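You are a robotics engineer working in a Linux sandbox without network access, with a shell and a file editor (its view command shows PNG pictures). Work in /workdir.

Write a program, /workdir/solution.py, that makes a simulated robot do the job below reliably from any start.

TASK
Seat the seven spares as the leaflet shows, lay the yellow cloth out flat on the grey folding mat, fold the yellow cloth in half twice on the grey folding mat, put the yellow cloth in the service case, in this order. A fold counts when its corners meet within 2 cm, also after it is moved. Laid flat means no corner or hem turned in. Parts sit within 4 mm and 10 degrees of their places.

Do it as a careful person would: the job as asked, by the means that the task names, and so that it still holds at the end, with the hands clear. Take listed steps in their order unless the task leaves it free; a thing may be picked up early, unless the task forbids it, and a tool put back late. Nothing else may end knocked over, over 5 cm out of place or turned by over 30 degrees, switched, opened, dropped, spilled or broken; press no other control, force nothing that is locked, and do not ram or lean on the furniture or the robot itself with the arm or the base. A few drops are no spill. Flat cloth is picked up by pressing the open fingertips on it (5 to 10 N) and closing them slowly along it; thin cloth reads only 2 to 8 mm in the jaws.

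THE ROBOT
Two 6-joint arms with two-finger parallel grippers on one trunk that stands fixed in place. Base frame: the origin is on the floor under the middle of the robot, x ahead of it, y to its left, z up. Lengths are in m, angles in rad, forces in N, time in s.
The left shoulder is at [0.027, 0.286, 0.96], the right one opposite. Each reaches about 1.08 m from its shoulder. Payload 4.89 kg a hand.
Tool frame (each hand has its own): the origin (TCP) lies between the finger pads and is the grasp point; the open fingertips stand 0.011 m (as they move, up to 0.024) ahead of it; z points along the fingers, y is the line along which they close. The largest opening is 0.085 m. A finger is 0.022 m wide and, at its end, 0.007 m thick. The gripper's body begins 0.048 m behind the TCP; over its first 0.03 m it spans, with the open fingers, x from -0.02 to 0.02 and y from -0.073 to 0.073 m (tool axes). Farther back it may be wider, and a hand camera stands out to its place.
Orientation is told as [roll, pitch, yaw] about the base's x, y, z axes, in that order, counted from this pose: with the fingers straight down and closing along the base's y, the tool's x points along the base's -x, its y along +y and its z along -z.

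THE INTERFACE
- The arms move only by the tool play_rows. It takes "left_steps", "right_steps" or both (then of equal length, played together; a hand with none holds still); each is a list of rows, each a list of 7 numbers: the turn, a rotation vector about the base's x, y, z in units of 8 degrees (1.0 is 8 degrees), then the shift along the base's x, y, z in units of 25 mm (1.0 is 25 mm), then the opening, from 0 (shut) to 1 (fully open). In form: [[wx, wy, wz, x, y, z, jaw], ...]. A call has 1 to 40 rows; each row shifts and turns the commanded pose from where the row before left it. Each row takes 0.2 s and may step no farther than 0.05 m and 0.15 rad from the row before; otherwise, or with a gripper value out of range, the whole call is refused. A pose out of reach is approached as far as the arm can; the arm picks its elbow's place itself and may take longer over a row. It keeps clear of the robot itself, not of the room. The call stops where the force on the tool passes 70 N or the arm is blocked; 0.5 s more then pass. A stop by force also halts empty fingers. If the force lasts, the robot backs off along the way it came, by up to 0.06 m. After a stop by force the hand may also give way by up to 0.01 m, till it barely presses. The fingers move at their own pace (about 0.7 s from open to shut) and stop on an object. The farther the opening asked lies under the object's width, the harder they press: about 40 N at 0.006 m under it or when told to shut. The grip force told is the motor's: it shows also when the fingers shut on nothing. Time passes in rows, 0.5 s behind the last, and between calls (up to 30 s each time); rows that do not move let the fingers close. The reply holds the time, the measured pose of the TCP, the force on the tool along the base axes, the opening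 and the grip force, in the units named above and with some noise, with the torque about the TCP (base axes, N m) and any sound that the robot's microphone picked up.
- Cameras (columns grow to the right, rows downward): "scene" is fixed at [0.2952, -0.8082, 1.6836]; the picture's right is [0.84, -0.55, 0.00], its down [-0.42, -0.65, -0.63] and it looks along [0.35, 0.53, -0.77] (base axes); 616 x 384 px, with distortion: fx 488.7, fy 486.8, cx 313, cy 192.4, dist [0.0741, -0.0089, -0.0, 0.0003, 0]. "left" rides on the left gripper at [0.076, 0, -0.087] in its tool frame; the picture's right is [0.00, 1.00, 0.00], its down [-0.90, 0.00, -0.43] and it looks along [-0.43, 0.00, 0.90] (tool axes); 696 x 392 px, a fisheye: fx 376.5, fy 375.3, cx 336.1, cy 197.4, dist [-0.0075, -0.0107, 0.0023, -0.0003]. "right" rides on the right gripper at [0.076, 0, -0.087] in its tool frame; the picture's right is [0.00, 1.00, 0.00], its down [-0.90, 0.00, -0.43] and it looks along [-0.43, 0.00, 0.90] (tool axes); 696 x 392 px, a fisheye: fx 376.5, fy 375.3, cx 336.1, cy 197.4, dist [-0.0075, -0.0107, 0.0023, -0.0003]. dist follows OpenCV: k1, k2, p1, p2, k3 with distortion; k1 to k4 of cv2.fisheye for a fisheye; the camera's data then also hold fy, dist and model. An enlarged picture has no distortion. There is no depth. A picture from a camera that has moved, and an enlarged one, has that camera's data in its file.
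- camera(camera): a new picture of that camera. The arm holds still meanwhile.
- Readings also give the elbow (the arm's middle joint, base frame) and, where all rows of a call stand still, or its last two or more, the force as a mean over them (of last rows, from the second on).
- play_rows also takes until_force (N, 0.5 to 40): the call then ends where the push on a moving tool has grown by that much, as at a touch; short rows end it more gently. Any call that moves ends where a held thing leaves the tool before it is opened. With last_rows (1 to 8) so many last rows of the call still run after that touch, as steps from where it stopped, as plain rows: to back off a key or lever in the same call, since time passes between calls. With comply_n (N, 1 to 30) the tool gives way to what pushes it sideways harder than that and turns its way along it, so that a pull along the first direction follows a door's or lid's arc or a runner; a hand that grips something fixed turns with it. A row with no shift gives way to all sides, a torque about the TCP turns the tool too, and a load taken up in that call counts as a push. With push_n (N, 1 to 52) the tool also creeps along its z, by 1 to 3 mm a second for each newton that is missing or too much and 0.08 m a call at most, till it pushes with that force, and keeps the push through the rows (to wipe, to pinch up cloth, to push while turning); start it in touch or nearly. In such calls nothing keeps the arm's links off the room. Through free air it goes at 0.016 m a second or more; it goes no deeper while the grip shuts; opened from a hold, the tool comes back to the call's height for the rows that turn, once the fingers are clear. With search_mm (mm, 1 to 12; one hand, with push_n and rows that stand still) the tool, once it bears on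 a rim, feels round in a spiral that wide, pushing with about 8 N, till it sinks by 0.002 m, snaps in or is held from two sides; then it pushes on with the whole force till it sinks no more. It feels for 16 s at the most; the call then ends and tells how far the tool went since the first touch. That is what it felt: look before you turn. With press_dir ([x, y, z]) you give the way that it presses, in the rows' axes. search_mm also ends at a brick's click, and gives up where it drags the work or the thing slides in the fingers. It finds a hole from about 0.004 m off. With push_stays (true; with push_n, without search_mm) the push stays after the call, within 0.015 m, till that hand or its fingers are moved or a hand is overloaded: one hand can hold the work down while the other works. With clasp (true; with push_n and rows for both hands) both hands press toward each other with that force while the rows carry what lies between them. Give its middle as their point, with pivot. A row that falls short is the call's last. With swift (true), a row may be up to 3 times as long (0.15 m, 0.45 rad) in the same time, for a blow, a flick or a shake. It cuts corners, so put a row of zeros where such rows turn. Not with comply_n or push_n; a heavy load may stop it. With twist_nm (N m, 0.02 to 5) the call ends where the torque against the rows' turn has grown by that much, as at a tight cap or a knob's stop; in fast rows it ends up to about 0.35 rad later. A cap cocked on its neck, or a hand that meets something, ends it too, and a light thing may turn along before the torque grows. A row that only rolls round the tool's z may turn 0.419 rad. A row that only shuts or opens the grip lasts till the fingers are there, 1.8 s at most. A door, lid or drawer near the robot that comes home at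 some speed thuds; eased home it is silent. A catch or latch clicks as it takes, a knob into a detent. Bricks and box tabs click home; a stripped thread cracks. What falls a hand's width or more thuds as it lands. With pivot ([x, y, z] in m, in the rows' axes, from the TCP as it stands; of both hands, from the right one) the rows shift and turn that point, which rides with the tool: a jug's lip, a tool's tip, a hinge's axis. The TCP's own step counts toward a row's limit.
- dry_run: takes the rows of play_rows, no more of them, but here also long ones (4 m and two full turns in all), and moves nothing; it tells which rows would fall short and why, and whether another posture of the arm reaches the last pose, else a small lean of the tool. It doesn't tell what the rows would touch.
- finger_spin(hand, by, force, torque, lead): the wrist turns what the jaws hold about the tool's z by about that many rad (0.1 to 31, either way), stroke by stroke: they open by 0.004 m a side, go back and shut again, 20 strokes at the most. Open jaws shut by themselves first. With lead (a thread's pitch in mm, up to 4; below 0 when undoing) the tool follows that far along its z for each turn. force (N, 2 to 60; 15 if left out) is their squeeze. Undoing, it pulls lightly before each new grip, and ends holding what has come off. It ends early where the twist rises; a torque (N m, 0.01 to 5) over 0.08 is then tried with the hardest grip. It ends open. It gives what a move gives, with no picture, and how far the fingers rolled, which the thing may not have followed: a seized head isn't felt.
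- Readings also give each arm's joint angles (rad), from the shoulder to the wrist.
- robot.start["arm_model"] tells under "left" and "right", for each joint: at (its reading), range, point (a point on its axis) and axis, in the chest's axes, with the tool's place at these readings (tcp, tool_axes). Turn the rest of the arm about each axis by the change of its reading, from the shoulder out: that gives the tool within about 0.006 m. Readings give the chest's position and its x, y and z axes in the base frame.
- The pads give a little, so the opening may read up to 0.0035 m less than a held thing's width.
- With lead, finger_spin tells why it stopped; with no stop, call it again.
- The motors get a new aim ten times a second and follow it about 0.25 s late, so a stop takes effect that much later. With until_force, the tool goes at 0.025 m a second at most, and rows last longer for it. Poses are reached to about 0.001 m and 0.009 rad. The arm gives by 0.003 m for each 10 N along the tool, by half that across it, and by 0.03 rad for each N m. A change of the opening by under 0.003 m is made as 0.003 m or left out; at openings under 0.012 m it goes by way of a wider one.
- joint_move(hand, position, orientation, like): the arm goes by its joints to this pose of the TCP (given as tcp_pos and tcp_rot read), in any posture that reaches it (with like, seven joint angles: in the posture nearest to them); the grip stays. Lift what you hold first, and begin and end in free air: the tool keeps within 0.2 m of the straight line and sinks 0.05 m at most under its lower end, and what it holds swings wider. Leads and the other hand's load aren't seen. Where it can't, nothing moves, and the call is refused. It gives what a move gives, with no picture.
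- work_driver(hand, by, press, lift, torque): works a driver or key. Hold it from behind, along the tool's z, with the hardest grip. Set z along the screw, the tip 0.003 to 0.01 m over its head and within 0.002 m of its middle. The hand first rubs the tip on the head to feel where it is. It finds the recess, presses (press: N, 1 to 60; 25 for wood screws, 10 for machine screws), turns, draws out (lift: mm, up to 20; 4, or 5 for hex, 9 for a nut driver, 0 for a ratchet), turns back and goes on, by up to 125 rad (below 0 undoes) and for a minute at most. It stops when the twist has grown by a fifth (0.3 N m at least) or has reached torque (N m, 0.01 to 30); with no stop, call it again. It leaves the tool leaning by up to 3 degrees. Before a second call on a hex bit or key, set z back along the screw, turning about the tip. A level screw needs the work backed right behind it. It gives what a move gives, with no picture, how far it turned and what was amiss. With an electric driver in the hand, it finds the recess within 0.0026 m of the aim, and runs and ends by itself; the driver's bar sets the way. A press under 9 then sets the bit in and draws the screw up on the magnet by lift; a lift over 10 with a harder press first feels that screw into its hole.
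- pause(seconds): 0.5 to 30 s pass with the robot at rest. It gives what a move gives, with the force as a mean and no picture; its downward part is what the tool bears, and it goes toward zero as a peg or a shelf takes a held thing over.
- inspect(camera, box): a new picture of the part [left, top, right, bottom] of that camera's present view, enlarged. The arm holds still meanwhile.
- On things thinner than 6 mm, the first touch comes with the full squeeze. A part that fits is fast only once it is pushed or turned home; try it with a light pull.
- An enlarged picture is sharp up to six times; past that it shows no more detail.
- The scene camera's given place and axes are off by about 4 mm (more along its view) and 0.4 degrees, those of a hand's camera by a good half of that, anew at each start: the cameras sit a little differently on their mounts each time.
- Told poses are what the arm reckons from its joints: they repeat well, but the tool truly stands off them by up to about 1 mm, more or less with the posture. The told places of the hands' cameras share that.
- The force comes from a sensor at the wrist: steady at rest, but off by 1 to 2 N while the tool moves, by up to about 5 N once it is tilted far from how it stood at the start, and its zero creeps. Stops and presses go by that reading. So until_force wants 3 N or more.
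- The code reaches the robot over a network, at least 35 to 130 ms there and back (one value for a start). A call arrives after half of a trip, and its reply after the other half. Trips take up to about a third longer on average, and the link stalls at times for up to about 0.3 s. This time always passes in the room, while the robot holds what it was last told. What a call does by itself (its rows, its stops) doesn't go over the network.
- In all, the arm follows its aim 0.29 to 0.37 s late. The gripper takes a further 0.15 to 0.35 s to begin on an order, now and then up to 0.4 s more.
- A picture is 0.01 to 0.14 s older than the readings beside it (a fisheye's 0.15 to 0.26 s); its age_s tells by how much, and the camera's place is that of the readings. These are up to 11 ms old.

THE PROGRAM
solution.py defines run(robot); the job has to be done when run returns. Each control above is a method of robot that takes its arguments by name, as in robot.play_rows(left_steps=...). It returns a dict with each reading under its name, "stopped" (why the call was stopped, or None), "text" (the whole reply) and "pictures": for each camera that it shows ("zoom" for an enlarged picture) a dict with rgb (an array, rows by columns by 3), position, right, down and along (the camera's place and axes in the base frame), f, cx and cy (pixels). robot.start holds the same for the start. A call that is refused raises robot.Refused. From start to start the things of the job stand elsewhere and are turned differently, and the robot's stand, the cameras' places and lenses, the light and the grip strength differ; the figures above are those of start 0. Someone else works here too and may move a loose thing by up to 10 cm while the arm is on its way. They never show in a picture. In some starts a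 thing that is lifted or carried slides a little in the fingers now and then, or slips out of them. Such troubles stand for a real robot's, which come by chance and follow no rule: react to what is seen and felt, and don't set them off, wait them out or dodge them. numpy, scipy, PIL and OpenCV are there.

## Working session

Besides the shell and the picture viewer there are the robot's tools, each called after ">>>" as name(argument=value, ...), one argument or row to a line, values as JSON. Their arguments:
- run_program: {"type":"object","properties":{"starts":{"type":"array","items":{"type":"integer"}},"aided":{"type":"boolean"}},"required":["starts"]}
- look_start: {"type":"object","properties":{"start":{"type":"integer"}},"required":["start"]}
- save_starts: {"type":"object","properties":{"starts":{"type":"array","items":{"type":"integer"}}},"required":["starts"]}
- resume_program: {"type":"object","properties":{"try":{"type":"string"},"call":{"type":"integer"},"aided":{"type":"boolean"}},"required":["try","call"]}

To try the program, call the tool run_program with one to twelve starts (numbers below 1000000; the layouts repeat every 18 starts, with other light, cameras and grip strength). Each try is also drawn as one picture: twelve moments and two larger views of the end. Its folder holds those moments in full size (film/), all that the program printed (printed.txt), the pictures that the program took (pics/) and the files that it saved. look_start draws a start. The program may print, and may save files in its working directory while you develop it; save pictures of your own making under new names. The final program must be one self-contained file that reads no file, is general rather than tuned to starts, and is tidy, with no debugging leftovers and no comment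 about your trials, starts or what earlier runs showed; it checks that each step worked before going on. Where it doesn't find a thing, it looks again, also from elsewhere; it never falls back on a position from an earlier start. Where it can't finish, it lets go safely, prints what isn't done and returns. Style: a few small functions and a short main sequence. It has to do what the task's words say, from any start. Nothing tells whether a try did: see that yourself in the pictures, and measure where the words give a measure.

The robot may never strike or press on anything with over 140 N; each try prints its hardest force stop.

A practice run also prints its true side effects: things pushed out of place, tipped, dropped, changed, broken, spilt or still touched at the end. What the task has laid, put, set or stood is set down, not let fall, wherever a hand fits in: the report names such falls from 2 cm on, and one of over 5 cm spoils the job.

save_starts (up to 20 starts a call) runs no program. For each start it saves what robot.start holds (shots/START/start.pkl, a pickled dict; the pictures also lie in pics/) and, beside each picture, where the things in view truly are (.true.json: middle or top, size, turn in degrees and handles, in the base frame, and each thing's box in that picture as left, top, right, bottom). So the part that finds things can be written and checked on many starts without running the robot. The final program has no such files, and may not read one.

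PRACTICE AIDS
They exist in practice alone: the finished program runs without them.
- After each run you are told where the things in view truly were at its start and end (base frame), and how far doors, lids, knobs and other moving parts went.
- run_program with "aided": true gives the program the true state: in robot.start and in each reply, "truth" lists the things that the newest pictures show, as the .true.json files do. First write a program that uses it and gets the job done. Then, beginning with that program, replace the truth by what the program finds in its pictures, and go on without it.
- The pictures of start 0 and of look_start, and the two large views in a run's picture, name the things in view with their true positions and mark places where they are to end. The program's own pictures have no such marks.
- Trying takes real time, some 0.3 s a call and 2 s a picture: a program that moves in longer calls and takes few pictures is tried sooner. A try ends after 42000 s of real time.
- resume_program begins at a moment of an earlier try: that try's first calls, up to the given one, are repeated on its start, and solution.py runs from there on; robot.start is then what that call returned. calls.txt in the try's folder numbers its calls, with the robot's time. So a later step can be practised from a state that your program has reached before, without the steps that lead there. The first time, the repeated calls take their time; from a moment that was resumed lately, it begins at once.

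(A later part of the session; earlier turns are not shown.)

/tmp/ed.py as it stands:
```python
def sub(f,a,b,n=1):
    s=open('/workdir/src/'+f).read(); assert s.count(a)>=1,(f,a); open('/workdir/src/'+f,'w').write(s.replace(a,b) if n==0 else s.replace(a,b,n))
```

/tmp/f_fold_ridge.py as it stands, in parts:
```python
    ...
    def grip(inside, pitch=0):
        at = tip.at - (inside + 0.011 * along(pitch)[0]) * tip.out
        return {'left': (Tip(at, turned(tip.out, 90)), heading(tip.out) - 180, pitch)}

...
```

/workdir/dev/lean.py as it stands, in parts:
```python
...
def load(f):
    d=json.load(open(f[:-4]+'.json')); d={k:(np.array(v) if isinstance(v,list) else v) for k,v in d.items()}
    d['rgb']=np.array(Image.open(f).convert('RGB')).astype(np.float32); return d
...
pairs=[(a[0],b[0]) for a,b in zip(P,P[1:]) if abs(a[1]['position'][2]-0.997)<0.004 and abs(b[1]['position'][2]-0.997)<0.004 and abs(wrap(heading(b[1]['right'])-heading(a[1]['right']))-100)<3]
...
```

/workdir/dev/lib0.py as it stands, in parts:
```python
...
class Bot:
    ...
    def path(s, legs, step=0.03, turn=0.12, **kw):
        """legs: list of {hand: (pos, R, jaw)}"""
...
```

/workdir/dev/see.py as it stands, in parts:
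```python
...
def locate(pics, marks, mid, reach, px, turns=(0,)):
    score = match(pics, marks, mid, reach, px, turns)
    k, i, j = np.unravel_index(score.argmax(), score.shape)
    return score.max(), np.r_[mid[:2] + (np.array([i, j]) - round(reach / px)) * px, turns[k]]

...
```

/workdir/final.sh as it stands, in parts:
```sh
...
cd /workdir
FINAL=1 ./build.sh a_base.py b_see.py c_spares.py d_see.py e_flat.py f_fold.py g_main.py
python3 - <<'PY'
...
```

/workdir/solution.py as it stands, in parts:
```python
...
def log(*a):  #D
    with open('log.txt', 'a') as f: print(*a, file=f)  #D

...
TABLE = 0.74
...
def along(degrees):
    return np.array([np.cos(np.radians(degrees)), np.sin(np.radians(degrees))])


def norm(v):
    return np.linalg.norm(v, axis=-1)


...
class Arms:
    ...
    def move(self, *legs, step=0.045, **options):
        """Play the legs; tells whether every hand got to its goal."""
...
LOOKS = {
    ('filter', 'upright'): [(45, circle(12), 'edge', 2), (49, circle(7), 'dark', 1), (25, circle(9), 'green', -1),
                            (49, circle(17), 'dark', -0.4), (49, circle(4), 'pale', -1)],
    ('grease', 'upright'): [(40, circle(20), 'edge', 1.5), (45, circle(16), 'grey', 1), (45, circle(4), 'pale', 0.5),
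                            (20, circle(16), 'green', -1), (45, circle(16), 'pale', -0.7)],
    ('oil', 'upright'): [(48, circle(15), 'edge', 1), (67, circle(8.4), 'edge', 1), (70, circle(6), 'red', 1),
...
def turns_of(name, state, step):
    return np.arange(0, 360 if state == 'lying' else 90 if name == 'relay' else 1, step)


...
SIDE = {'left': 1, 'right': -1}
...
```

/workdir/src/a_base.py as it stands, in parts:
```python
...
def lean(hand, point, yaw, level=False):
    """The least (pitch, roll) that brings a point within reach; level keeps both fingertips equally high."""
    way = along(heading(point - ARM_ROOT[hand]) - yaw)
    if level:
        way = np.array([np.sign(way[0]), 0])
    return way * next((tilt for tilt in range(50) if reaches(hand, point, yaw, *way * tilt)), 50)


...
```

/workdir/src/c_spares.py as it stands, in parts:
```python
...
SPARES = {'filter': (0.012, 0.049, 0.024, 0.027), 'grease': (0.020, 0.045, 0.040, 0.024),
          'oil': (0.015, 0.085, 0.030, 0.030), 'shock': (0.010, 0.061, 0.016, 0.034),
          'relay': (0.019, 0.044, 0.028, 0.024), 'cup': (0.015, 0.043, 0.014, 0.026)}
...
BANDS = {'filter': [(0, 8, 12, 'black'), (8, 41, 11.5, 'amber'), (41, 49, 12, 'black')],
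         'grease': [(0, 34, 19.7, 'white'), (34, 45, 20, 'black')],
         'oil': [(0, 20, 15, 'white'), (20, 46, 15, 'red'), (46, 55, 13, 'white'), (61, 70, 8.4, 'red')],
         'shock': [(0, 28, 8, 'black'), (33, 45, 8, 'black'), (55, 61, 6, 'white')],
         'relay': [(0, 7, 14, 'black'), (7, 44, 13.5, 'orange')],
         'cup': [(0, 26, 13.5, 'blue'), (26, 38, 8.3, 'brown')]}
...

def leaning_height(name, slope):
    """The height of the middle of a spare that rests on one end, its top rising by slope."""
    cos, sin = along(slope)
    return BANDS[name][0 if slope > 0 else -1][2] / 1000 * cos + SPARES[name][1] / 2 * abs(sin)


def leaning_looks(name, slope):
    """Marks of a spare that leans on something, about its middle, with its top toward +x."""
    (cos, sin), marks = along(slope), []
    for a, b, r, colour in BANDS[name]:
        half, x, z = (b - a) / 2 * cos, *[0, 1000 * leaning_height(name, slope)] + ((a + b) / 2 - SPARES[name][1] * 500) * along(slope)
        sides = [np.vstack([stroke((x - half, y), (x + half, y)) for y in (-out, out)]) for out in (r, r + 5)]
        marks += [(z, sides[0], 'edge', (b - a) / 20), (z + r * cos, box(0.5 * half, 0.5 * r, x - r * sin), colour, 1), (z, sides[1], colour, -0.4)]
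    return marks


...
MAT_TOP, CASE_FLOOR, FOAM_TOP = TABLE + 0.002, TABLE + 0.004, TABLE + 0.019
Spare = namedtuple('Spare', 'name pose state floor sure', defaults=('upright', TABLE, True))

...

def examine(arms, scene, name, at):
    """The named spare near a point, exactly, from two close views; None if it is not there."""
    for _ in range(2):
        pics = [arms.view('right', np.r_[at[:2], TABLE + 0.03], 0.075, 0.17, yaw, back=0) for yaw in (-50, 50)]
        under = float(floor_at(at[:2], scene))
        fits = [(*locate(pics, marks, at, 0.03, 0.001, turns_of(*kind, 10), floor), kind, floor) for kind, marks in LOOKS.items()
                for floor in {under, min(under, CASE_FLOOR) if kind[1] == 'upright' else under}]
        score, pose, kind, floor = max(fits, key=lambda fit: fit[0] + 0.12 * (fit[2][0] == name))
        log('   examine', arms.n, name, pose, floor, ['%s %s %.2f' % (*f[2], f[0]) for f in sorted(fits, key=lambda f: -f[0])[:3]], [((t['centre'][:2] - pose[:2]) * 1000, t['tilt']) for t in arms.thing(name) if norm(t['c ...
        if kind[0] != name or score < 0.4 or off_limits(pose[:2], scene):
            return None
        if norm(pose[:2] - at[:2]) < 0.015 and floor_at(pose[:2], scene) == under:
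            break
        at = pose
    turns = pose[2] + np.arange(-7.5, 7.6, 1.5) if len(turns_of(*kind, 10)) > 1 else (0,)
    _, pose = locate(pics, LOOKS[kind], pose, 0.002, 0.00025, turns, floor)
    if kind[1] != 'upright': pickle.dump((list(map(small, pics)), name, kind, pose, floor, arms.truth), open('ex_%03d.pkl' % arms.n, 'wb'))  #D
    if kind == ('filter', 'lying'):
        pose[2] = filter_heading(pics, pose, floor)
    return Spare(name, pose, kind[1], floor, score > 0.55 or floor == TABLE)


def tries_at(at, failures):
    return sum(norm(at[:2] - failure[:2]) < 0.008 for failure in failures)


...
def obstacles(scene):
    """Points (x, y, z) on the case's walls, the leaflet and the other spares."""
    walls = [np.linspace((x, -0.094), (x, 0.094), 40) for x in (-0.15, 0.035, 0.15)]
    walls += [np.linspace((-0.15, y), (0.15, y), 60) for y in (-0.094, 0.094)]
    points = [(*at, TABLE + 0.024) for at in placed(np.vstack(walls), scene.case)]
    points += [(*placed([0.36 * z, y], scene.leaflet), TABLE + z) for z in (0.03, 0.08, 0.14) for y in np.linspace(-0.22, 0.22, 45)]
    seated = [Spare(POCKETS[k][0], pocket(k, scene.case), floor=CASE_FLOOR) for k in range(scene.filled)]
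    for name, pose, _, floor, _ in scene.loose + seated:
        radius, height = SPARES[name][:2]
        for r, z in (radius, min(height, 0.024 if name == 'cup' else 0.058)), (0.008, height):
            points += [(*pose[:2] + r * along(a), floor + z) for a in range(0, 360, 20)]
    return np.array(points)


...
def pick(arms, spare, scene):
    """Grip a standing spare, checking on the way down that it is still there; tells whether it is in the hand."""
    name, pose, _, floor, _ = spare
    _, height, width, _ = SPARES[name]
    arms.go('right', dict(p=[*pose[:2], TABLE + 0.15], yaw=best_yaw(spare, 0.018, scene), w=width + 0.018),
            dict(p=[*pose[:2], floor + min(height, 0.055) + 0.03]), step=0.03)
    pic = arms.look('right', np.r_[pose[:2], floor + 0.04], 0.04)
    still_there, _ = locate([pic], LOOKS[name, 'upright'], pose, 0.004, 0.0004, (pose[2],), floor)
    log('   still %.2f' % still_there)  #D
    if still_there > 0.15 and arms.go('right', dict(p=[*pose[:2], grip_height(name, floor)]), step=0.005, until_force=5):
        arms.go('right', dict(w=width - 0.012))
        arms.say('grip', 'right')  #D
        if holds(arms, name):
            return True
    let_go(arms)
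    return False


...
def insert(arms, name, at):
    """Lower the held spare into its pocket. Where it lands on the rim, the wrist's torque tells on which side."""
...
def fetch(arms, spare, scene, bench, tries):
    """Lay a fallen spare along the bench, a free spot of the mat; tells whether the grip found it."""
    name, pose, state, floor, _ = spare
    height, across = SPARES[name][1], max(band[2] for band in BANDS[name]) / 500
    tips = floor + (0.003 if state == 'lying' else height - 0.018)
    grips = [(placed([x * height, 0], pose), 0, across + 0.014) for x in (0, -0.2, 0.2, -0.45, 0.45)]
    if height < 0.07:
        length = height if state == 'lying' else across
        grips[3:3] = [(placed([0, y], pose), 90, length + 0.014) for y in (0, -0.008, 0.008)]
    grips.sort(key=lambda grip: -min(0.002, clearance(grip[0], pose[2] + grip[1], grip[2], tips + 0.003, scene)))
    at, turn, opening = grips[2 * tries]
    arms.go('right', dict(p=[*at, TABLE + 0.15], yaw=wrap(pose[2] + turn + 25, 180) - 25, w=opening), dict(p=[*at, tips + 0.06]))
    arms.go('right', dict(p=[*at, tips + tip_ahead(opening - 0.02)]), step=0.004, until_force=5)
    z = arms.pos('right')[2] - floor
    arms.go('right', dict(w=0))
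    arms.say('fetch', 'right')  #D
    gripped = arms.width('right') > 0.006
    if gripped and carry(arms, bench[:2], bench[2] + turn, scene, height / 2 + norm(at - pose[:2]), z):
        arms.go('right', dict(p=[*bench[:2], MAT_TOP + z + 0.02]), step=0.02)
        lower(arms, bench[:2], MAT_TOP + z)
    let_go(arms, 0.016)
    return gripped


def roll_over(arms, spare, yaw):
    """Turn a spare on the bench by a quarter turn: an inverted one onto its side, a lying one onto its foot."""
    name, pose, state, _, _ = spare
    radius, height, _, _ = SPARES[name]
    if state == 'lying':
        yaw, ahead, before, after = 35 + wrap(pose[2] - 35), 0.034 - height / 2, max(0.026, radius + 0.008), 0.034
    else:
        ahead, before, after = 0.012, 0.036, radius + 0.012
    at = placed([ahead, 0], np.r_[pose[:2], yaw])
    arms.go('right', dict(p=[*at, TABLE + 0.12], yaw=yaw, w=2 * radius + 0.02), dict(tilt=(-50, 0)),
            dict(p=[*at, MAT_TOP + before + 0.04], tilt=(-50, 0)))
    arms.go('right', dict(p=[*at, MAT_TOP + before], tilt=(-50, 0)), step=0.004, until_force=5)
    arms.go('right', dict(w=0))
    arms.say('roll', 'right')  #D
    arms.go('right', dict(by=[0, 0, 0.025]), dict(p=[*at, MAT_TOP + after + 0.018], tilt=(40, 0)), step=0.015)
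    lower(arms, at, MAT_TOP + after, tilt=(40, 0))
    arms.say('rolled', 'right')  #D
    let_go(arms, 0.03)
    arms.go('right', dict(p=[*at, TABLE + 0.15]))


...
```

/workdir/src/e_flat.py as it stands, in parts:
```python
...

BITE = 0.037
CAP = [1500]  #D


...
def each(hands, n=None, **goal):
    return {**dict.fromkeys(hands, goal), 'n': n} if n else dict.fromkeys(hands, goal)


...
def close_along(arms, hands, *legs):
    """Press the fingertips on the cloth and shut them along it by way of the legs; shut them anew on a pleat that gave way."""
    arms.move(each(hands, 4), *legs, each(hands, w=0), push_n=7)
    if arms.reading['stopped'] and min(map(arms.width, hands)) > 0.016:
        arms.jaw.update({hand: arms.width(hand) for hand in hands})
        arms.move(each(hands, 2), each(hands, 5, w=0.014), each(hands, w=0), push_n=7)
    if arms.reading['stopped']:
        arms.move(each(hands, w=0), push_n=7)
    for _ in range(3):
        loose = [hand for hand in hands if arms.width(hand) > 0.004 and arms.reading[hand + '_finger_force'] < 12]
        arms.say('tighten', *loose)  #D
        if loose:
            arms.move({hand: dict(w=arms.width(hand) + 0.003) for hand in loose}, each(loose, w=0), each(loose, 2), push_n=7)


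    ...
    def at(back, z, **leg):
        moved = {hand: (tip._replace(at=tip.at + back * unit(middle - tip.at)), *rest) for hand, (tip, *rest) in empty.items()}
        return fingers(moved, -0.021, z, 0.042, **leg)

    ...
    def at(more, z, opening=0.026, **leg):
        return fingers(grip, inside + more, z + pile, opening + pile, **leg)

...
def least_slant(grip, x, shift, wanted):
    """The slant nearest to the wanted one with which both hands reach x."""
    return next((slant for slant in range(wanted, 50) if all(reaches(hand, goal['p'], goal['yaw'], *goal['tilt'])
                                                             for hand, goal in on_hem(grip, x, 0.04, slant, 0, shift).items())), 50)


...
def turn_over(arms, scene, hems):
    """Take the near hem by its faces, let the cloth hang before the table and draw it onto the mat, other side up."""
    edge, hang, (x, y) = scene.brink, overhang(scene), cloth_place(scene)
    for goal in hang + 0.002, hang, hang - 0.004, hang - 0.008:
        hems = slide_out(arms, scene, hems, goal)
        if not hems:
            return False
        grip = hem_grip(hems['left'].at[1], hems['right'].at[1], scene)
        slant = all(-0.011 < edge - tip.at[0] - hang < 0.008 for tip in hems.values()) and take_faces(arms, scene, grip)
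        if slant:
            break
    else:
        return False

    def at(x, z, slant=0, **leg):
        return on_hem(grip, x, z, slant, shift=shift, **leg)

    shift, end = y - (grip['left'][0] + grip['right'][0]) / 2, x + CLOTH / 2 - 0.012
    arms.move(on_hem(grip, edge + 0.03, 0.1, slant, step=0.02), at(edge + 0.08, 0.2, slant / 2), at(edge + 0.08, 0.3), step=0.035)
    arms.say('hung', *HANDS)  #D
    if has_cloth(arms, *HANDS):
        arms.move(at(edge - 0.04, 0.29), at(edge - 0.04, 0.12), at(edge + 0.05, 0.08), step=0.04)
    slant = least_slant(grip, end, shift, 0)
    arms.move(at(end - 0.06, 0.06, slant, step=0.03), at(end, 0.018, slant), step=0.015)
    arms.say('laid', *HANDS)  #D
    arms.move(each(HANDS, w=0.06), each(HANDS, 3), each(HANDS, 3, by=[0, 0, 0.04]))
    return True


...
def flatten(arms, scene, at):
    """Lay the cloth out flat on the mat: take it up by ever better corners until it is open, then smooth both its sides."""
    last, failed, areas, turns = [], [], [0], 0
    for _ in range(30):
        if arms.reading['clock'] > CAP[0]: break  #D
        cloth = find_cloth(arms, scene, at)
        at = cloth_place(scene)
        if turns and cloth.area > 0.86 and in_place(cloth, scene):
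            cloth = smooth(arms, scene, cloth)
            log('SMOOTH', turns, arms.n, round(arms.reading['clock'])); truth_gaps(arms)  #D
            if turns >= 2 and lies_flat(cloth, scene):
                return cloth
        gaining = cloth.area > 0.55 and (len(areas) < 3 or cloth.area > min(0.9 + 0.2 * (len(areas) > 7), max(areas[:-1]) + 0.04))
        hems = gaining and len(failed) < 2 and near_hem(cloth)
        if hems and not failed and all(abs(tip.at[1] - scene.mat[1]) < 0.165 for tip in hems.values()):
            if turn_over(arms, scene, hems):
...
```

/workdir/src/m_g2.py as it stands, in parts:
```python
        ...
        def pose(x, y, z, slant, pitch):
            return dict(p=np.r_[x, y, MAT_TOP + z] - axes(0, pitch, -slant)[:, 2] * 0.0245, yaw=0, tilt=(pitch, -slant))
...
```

```bash
cd /workdir; cat > dev/lean2.py <<'E'
exec(open('dev/lean.py').read().split('def job')[0])
for p in pairs[3:]:
    pics=[load(f) for f in p]
    for sl in (35,45,55):
        M=leaning_looks('oil',sl); s,pose=locate(pics,M,np.array([0.642,-0.346]),0.005,0.001,np.arange(70,111,5))
        print(p[0][-12:-9],sl,round(s,2),pose,[(m[2][:3],round(float(locate(pics,[(*m[:3],1)],pose,0,0.001,(pose[2],))[0]),1)) for m in M])
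E
python3 dev/lean2.py runs/148_start189 | tr -d "',"
```

```text
175 35 0.39 [ 0.643 -0.349 80.   ] [(edg 0.0) (whi 0.0) (whi 0.0) (edg 0.3) (red 0.6) (red 0.0) (edg 0.4) (whi 0.6) (whi 0.0) (edg 0.2) (red 0.9) (red 0.0)]
175 45 0.44 [ 0.644 -0.349 85.   ] [(edg 0.3) (whi 0.0) (whi 0.1) (edg 0.3) (red 0.5) (red 0.0) (edg 0.1) (whi 0.8) (whi 0.0) (edg 0.4) (red 0.9) (red 0.0)]
175 55 0.5 [ 0.643 -0.348 85.   ] [(edg 0.4) (whi 0.1) (whi 0.2) (edg 0.4) (red 0.6) (red 0.0) (edg 0.1) (whi 0.9) (whi 0.0) (edg 0.7) (red 0.9) (red 0.0)]
182 35 0.39 [ 0.645 -0.348 75.   ] [(edg 0.1) (whi 0.0) (whi 0.0) (edg 0.5) (red 0.6) (red 0.0) (edg 0.1) (whi 0.6) (whi 0.0) (edg -0.0) (red 0.9) (red 0.0)]
182 45 0.44 [ 0.645 -0.346 80.   ] [(edg 0.4) (whi 0.1) (whi 0.0) (edg 0.4) (red 0.6) (red 0.0) (edg 0.1) (whi 0.7) (whi 0.0) (edg -0.0) (red 1.0) (red 0.0)]
182 55 0.47 [ 0.643 -0.348 85.   ] [(edg 0.4) (whi 0.1) (whi 0.2) (edg 0.3) (red 0.6) (red 0.0) (edg 0.1) (whi 0.8) (whi 0.0) (edg 0.8) (red 0.9) (red 0.0)]
208 35 0.46 [ 0.645 -0.346 80.   ] [(edg 0.3) (whi 0.1) (whi 0.0) (edg 0.4) (red 0.6) (red 0.0) (edg 0.1) (whi 0.6) (whi 0.0) (edg 0.1) (red 1.0) (red 0.0)]
208 45 0.49 [ 0.643 -0.347 85.   ] [(edg 0.4) (whi 0.1) (whi 0.0) (edg 0.4) (red 0.6) (red 0.0) (edg 0.1) (whi 0.8) (whi 0.0) (edg 0.7) (red 0.9) (red 0.0)]
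208 55 0.49 [ 0.643 -0.344 90.   ] [(edg 0.3) (whi 0.2) (whi 0.2) (edg 0.3) (red 0.7) (red 0.0) (edg 0.2) (whi 0.8) (whi 0.0) (edg 0.6) (red 0.9) (red 0.0)]
254 35 0.56 [ 0.644 -0.347 85.   ] [(edg 0.4) (whi 0.2) (whi 0.0) (edg 0.4) (red 0.7) (red 0.0) (edg 0.0) (whi 0.9) (whi 0.0) (edg 0.7) (red 0.9) (red 0.0)]
254 45 0.56 [ 0.644 -0.344 85.   ] [(edg 0.4) (whi 0.4) (whi 0.0) (edg 0.4) (red 0.8) (red 0.0) (edg 0.1) (whi 0.9) (whi 0.0) (edg 0.4) (red 0.8) (red 0.0)]
254 55 0.59 [ 0.643 -0.346 90.   ] [(edg 0.3) (whi 0.4) (whi 0.0) (edg 0.3) (red 0.9) (red 0.0) (edg 0.3) (whi 0.9) (whi 0.0) (edg 0.6) (red 0.9) (red 0.0)]
261 35 0.52 [ 0.646 -0.344 80.   ] [(edg 0.4) (whi 0.3) (whi 0.0) (edg 0.5) (red 0.7) (red 0.0) (edg 0.1) (whi 0.7) (whi 0.0) (edg -0.1) (red 1.0) (red 0.0)]
261 45 0.56 [ 0.644 -0.345 85.   ] [(edg 0.4) (whi 0.4) (whi 0.1) (edg 0.4) (red 0.7) (red 0.0) (edg 0.1) (whi 0.9) (whi 0.0) (edg 0.6) (red 0.9) (red 0.0)]
261 55 0.51 [ 0.643 -0.345 90.   ] [(edg 0.3) (whi 0.4) (whi 0.2) (edg 0.3) (red 0.8) (red 0.0) (edg 0.2) (whi 0.9) (whi 0.0) (edg 0.6) (red 0.7) (red 0.0)]
277 35 0.49 [ 0.645 -0.345 80.   ] [(edg 0.2) (whi 0.2) (whi 0.0) (edg 0.5) (red 0.7) (red 0.0) (edg 0.1) (whi 0.7) (whi 0.0) (edg 0.1) (red 1.0) (red 0.0)]
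277 45 0.54 [ 0.644 -0.345 85.   ] [(edg 0.4) (whi 0.3) (whi 0.1) (edg 0.4) (red 0.6) (red 0.0) (edg 0.1) (whi 0.8) (whi 0.0) (edg 0.5) (red 0.9) (red 0.0)]
277 55 0.51 [ 0.643 -0.344 90.   ] [(edg 0.3) (whi 0.4) (whi 0.2) (edg 0.3) (red 0.7) (red 0.0) (edg 0.2) (whi 0.8) (whi 0.0) (edg 0.6) (red 0.8) (red 0.0)]
```

```bash
cd /workdir; cat > /tmp/e3.py <<'E'
import sys; sys.path.insert(0,'/tmp')
from ed import sub
sub('c_spares.py', '''def leaning_height(name, slope):
    """The height of the middle of a spare that rests on one end, its top rising by slope."""
    cos, sin = along(slope)
    return BANDS[name][0 if slope > 0 else -1][2] / 1000 * cos + SPARES[name][1] / 2 * abs(sin)
''', '''def middle_height(name, slope):
    """How high the middle of a fallen spare is, with its top rising by slope."""
    (cos, sin), middle = along(slope), SPARES[name][1] * 500
    return max(middle * abs(sin), *[r * cos + (middle - end) * sin for *ends, r, _ in BANDS[name] for end in ends]) / 1000
''')
sub('c_spares.py', '''        half, x, z = (b - a) / 2 * cos, *[0, 1000 * leaning_height(name, slope)] + ((a + b) / 2 - SPARES[name][1] * 500) * along(slope)
''', '''        half, (x, z) = (b - a) / 2 * cos, [0, 1000 * middle_height(name, slope)] + ((a + b) / 2 - SPARES[name][1] * 500) * along(slope)
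''')
sub('c_spares.py', "Spare = namedtuple('Spare', 'name pose state floor sure', defaults=('upright', TABLE, True))", "Spare = namedtuple('Spare', 'name pose state floor sure slope', defaults=('upright', TABLE, True, 0))")
sub('c_spares.py', '''def examine(arms, scene, name, at):
    """The named spare near a point, exactly, from two close views; None if it is not there."""
''', '''def examine(arms, scene, name, at, doubtful):
    """The named spare near a point, exactly, from two close views; None if it is not there.
    Where an attempt has failed, it is also tested for leaning on something."""
''')
sub('c_spares.py', '''    turns = pose[2] + np.arange(-7.5, 7.6, 1.5) if''', '''    if doubtful and score < 0.55:
        fits = [(*locate(pics, leaning_looks(name, slope), pose, 0.035, 0.001, range(0, 360, 10)), slope) for slope in (-25, 30, 50)]
        best, leaning, slope = max(fits, key=lambda fit: fit[0])
        log('   leaning', best, leaning, slope)  #D
        if best > score - 0.04:
            return Spare(name, leaning, 'lying', slope=slope)
    turns = pose[2] + np.arange(-7.5, 7.6, 1.5) if''')
sub('c_spares.py', "examine(arms, scene, name, at)\n        if spare and", "examine(arms, scene, name, at, tries_at(at, failures, 0.04))\n        if spare and")
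sub('c_spares.py', '''def tries_at(at, failures):
    return sum(norm(at[:2] - failure[:2]) < 0.008 for failure in failures)''', '''def tries_at(at, failures, within=0.008):
    return sum(norm(at[:2] - failure[:2]) < within for failure in failures)''')
sub('c_spares.py', "for name, pose, _, floor, _ in scene.loose + seated:", "for name, pose, _, floor, *_ in scene.loose + seated:")
sub('c_spares.py', "    name, pose, _, floor, _ = spare\n", "    name, pose, _, floor, *_ = spare\n")
sub('c_spares.py', "    name, pose, state, floor, _ = spare\n", "    name, pose, state, floor, _, slope = spare\n")
sub('c_spares.py', "    name, pose, state, _, _ = spare\n", "    name, pose, state, *_ = spare\n")
sub('c_spares.py', "tips = floor + (0.003 if state == 'lying' else height - 0.018)", "tips = floor + (middle_height(name, slope) - across / 2 + 0.003 if state == 'lying' else height - 0.018)")
sub('e_flat.py', '''    slant = least_slant(grip, end, shift, 0)
''', '''    grip = {hand: (place, pitch + SIDE[hand] * max(0, grip['right'][1] - 12)) for hand, (place, pitch) in grip.items()}
    slant = least_slant(grip, end, shift, 0)
''')
sub('e_flat.py', '''draw it onto the mat, other side up."""''', '''draw it onto the mat, other side up.
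    At the far end the hands are pitched less, so that the right camera passes over the seated spares."""''')
sub('e_flat.py', '''    if arms.reading['stopped'] and min(map(arms.width, hands)) > 0.016:
''', '''    if 'passed its limit' in str(arms.reading['stopped']):
        arms.move(each(hands, w=0.04), each(hands, 3, by=[0, 0, 0.03]))
        return
    if arms.reading['stopped'] and min(map(arms.width, hands)) > 0.016:
''')
sub('e_flat.py', "BITE = 0.037\n", "BITE = 0.037\nPATIENCE = 2700\n")
sub('e_flat.py', '''        if arms.reading['clock'] > CAP[0]: break  #D
''', '''        if arms.reading['clock'] > CAP[0]: break  #D
        if arms.reading['clock'] > PATIENCE:
            break
''')
E
python3 /tmp/e3.py; ./final.sh; python3 - <<'E'
import sys; sys.path.insert(0,'/workdir')
from solution import *
for n in SPARES: print(n,[round(middle_height(n,s),4) for s in (-25,0,30,50)], max(b[2] for b in BANDS[n]))
print(len(leaning_looks('oil',50)))
E
grep -n "P\.\|CAP\|log(" solution.py | head
```

```text
1633 solution.py
undefined set()
unused {'_', '__init__', 'run'}
1628 lines; longest 154
filter [np.float64(0.0212), np.float64(0.012), np.float64(0.0226), np.float64(0.0265)] 12
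grease [np.float64(0.0276), np.float64(0.02), np.float64(0.0283), np.float64(0.0299)] 20
oil [np.float64(0.0192), np.float64(0.015), np.float64(0.0342), np.float64(0.0422)] 15
shock [np.float64(0.0183), np.float64(0.008), np.float64(0.0222), np.float64(0.0285)] 8
relay [np.float64(0.0215), np.float64(0.014), np.float64(0.0231), np.float64(0.0259)] 14
cup [np.float64(0.0145), np.float64(0.0135), np.float64(0.0224), np.float64(0.0251)] 13.5
12
234:    red, green, blue = np.moveaxis(np.log(image + 12), -1, 0)
247:    dx, dy = np.nan_to_num(np.gradient(np.atleast_3d(blur(np.log(image + 25), 1)), axis=(0, 1)))
908:    shade, core = np.log(np.nan_to_num(sample(cloth.pic, places, CLOTH_TOP)[..., :2].mean(-1)) + 10), np.float32(depth > 0.003)
```

```bash
cd /workdir; ls runs/*/ex_*.pkl | wc -l; cat > dev/lean3.py <<'E'
import sys,glob,pickle; sys.path.insert(0,'/workdir')
from solution import *
from multiprocessing import Pool
def job(f):
    try: pics,name,kind,pose,floor,truth=pickle.load(open(f,'rb'))
    except Exception as e: return None
    s=locate(pics,LOOKS[kind],pose,0.01,0.001,turns_of(*kind,10),floor)[0]
    if s>0.55: return f[5:],kind,round(s,2)
    b=max(((locate(pics,leaning_looks(name,sl),pose,0.035,0.001,range(0,360,10))[0],sl) for sl in (-25,30,50)))
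    return f[5:],kind,round(s,2),round(floor,3),round(b[0],2),b[1],'<<<<' if b[0]>s-0.04 else '',[t['tilt'] for t in truth or [] if name in t['name'] and norm(np.array(t['centre'][:2])-pose[:2])<0.04]
with Pool(8) as pool:
    R=[r for r in pool.map(job,sorted(glob.glob('runs/*/ex_*.pkl'))) if r]
print(sum(len(r)==3 for r in R),len(R))
for r in R:
    if len(r)>3: print(*r)
E
python3 dev/lean3.py
```

```text
91
71 91
022_start1/ex_106.pkl ('filter', 'lying') 0.25 0.74 0.59 50 <<<< [90]
022_start1/ex_152.pkl ('filter', 'lying') 0.32 0.744 0.4 30 <<<< []
022_start1/ex_163.pkl ('filter', 'lying') 0.33 0.744 0.37 30 <<<< []
022_start1/ex_189.pkl ('filter', 'lying') 0.25 0.744 0.34 -25 <<<< []
022_start1/ex_204.pkl ('filter', 'lying') 0.31 0.744 0.38 30 <<<< []
022_start1/ex_216.pkl ('filter', 'lying') 0.25 0.744 0.32 -25 <<<< []
022_start1/ex_243.pkl ('filter', 'lying') 0.29 0.744 0.37 30 <<<< []
022_start1/ex_249.pkl ('filter', 'lying') 0.25 0.744 0.33 30 <<<< []
022_start1/ex_303.pkl ('filter', 'lying') 0.25 0.74 0.35 30 <<<< []
022_start1/ex_315.pkl ('shock', 'lying') 0.25 0.74 0.39 50 <<<< []
022_start1/ex_336.pkl ('shock', 'lying') 0.13 0.74 0.28 30 <<<< []
022_start13/ex_106.pkl ('filter', 'lying') 0.17 0.74 0.32 50 <<<< []
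022_start13/ex_237.pkl ('grease', 'lying') 0.18 0.74 0.33 50 <<<< [0]
022_start13/ex_306.pkl ('oil', 'lying') 0.43 0.759 0.6 -25 <<<< [89]
022_start13/ex_409.pkl ('shock', 'lying') 0.06 0.74 0.2 50 <<<< []
022_start13/ex_513.pkl ('relay', 'lying') 0.36 0.744 0.44 50 <<<< []
022_start13/ex_804.pkl ('relay', 'lying') 0.44 0.74 0.62 50 <<<< []
022_start25/ex_106.pkl ('filter', 'lying') 0.24 0.74 0.41 -25 <<<< []
022_start26/ex_106.pkl ('filter', 'lying') 0.27 0.74 0.51 -25 <<<< []
022_start26/ex_228.pkl ('relay', 'lying') 0.39 0.744 0.45 50 <<<< []
```

```bash
cd /workdir; cp solution.py bak/solution_v2.py; rm -rf bak/src_v2; cp -r src bak/src_v2; ls runs | sed 's/.*start//' | sort -n | uniq | awk '$1>=178' | tr '\n' ' '
```

```text
179 186 187 188 189 190 191 192 193 194 195 196 197 215 
```

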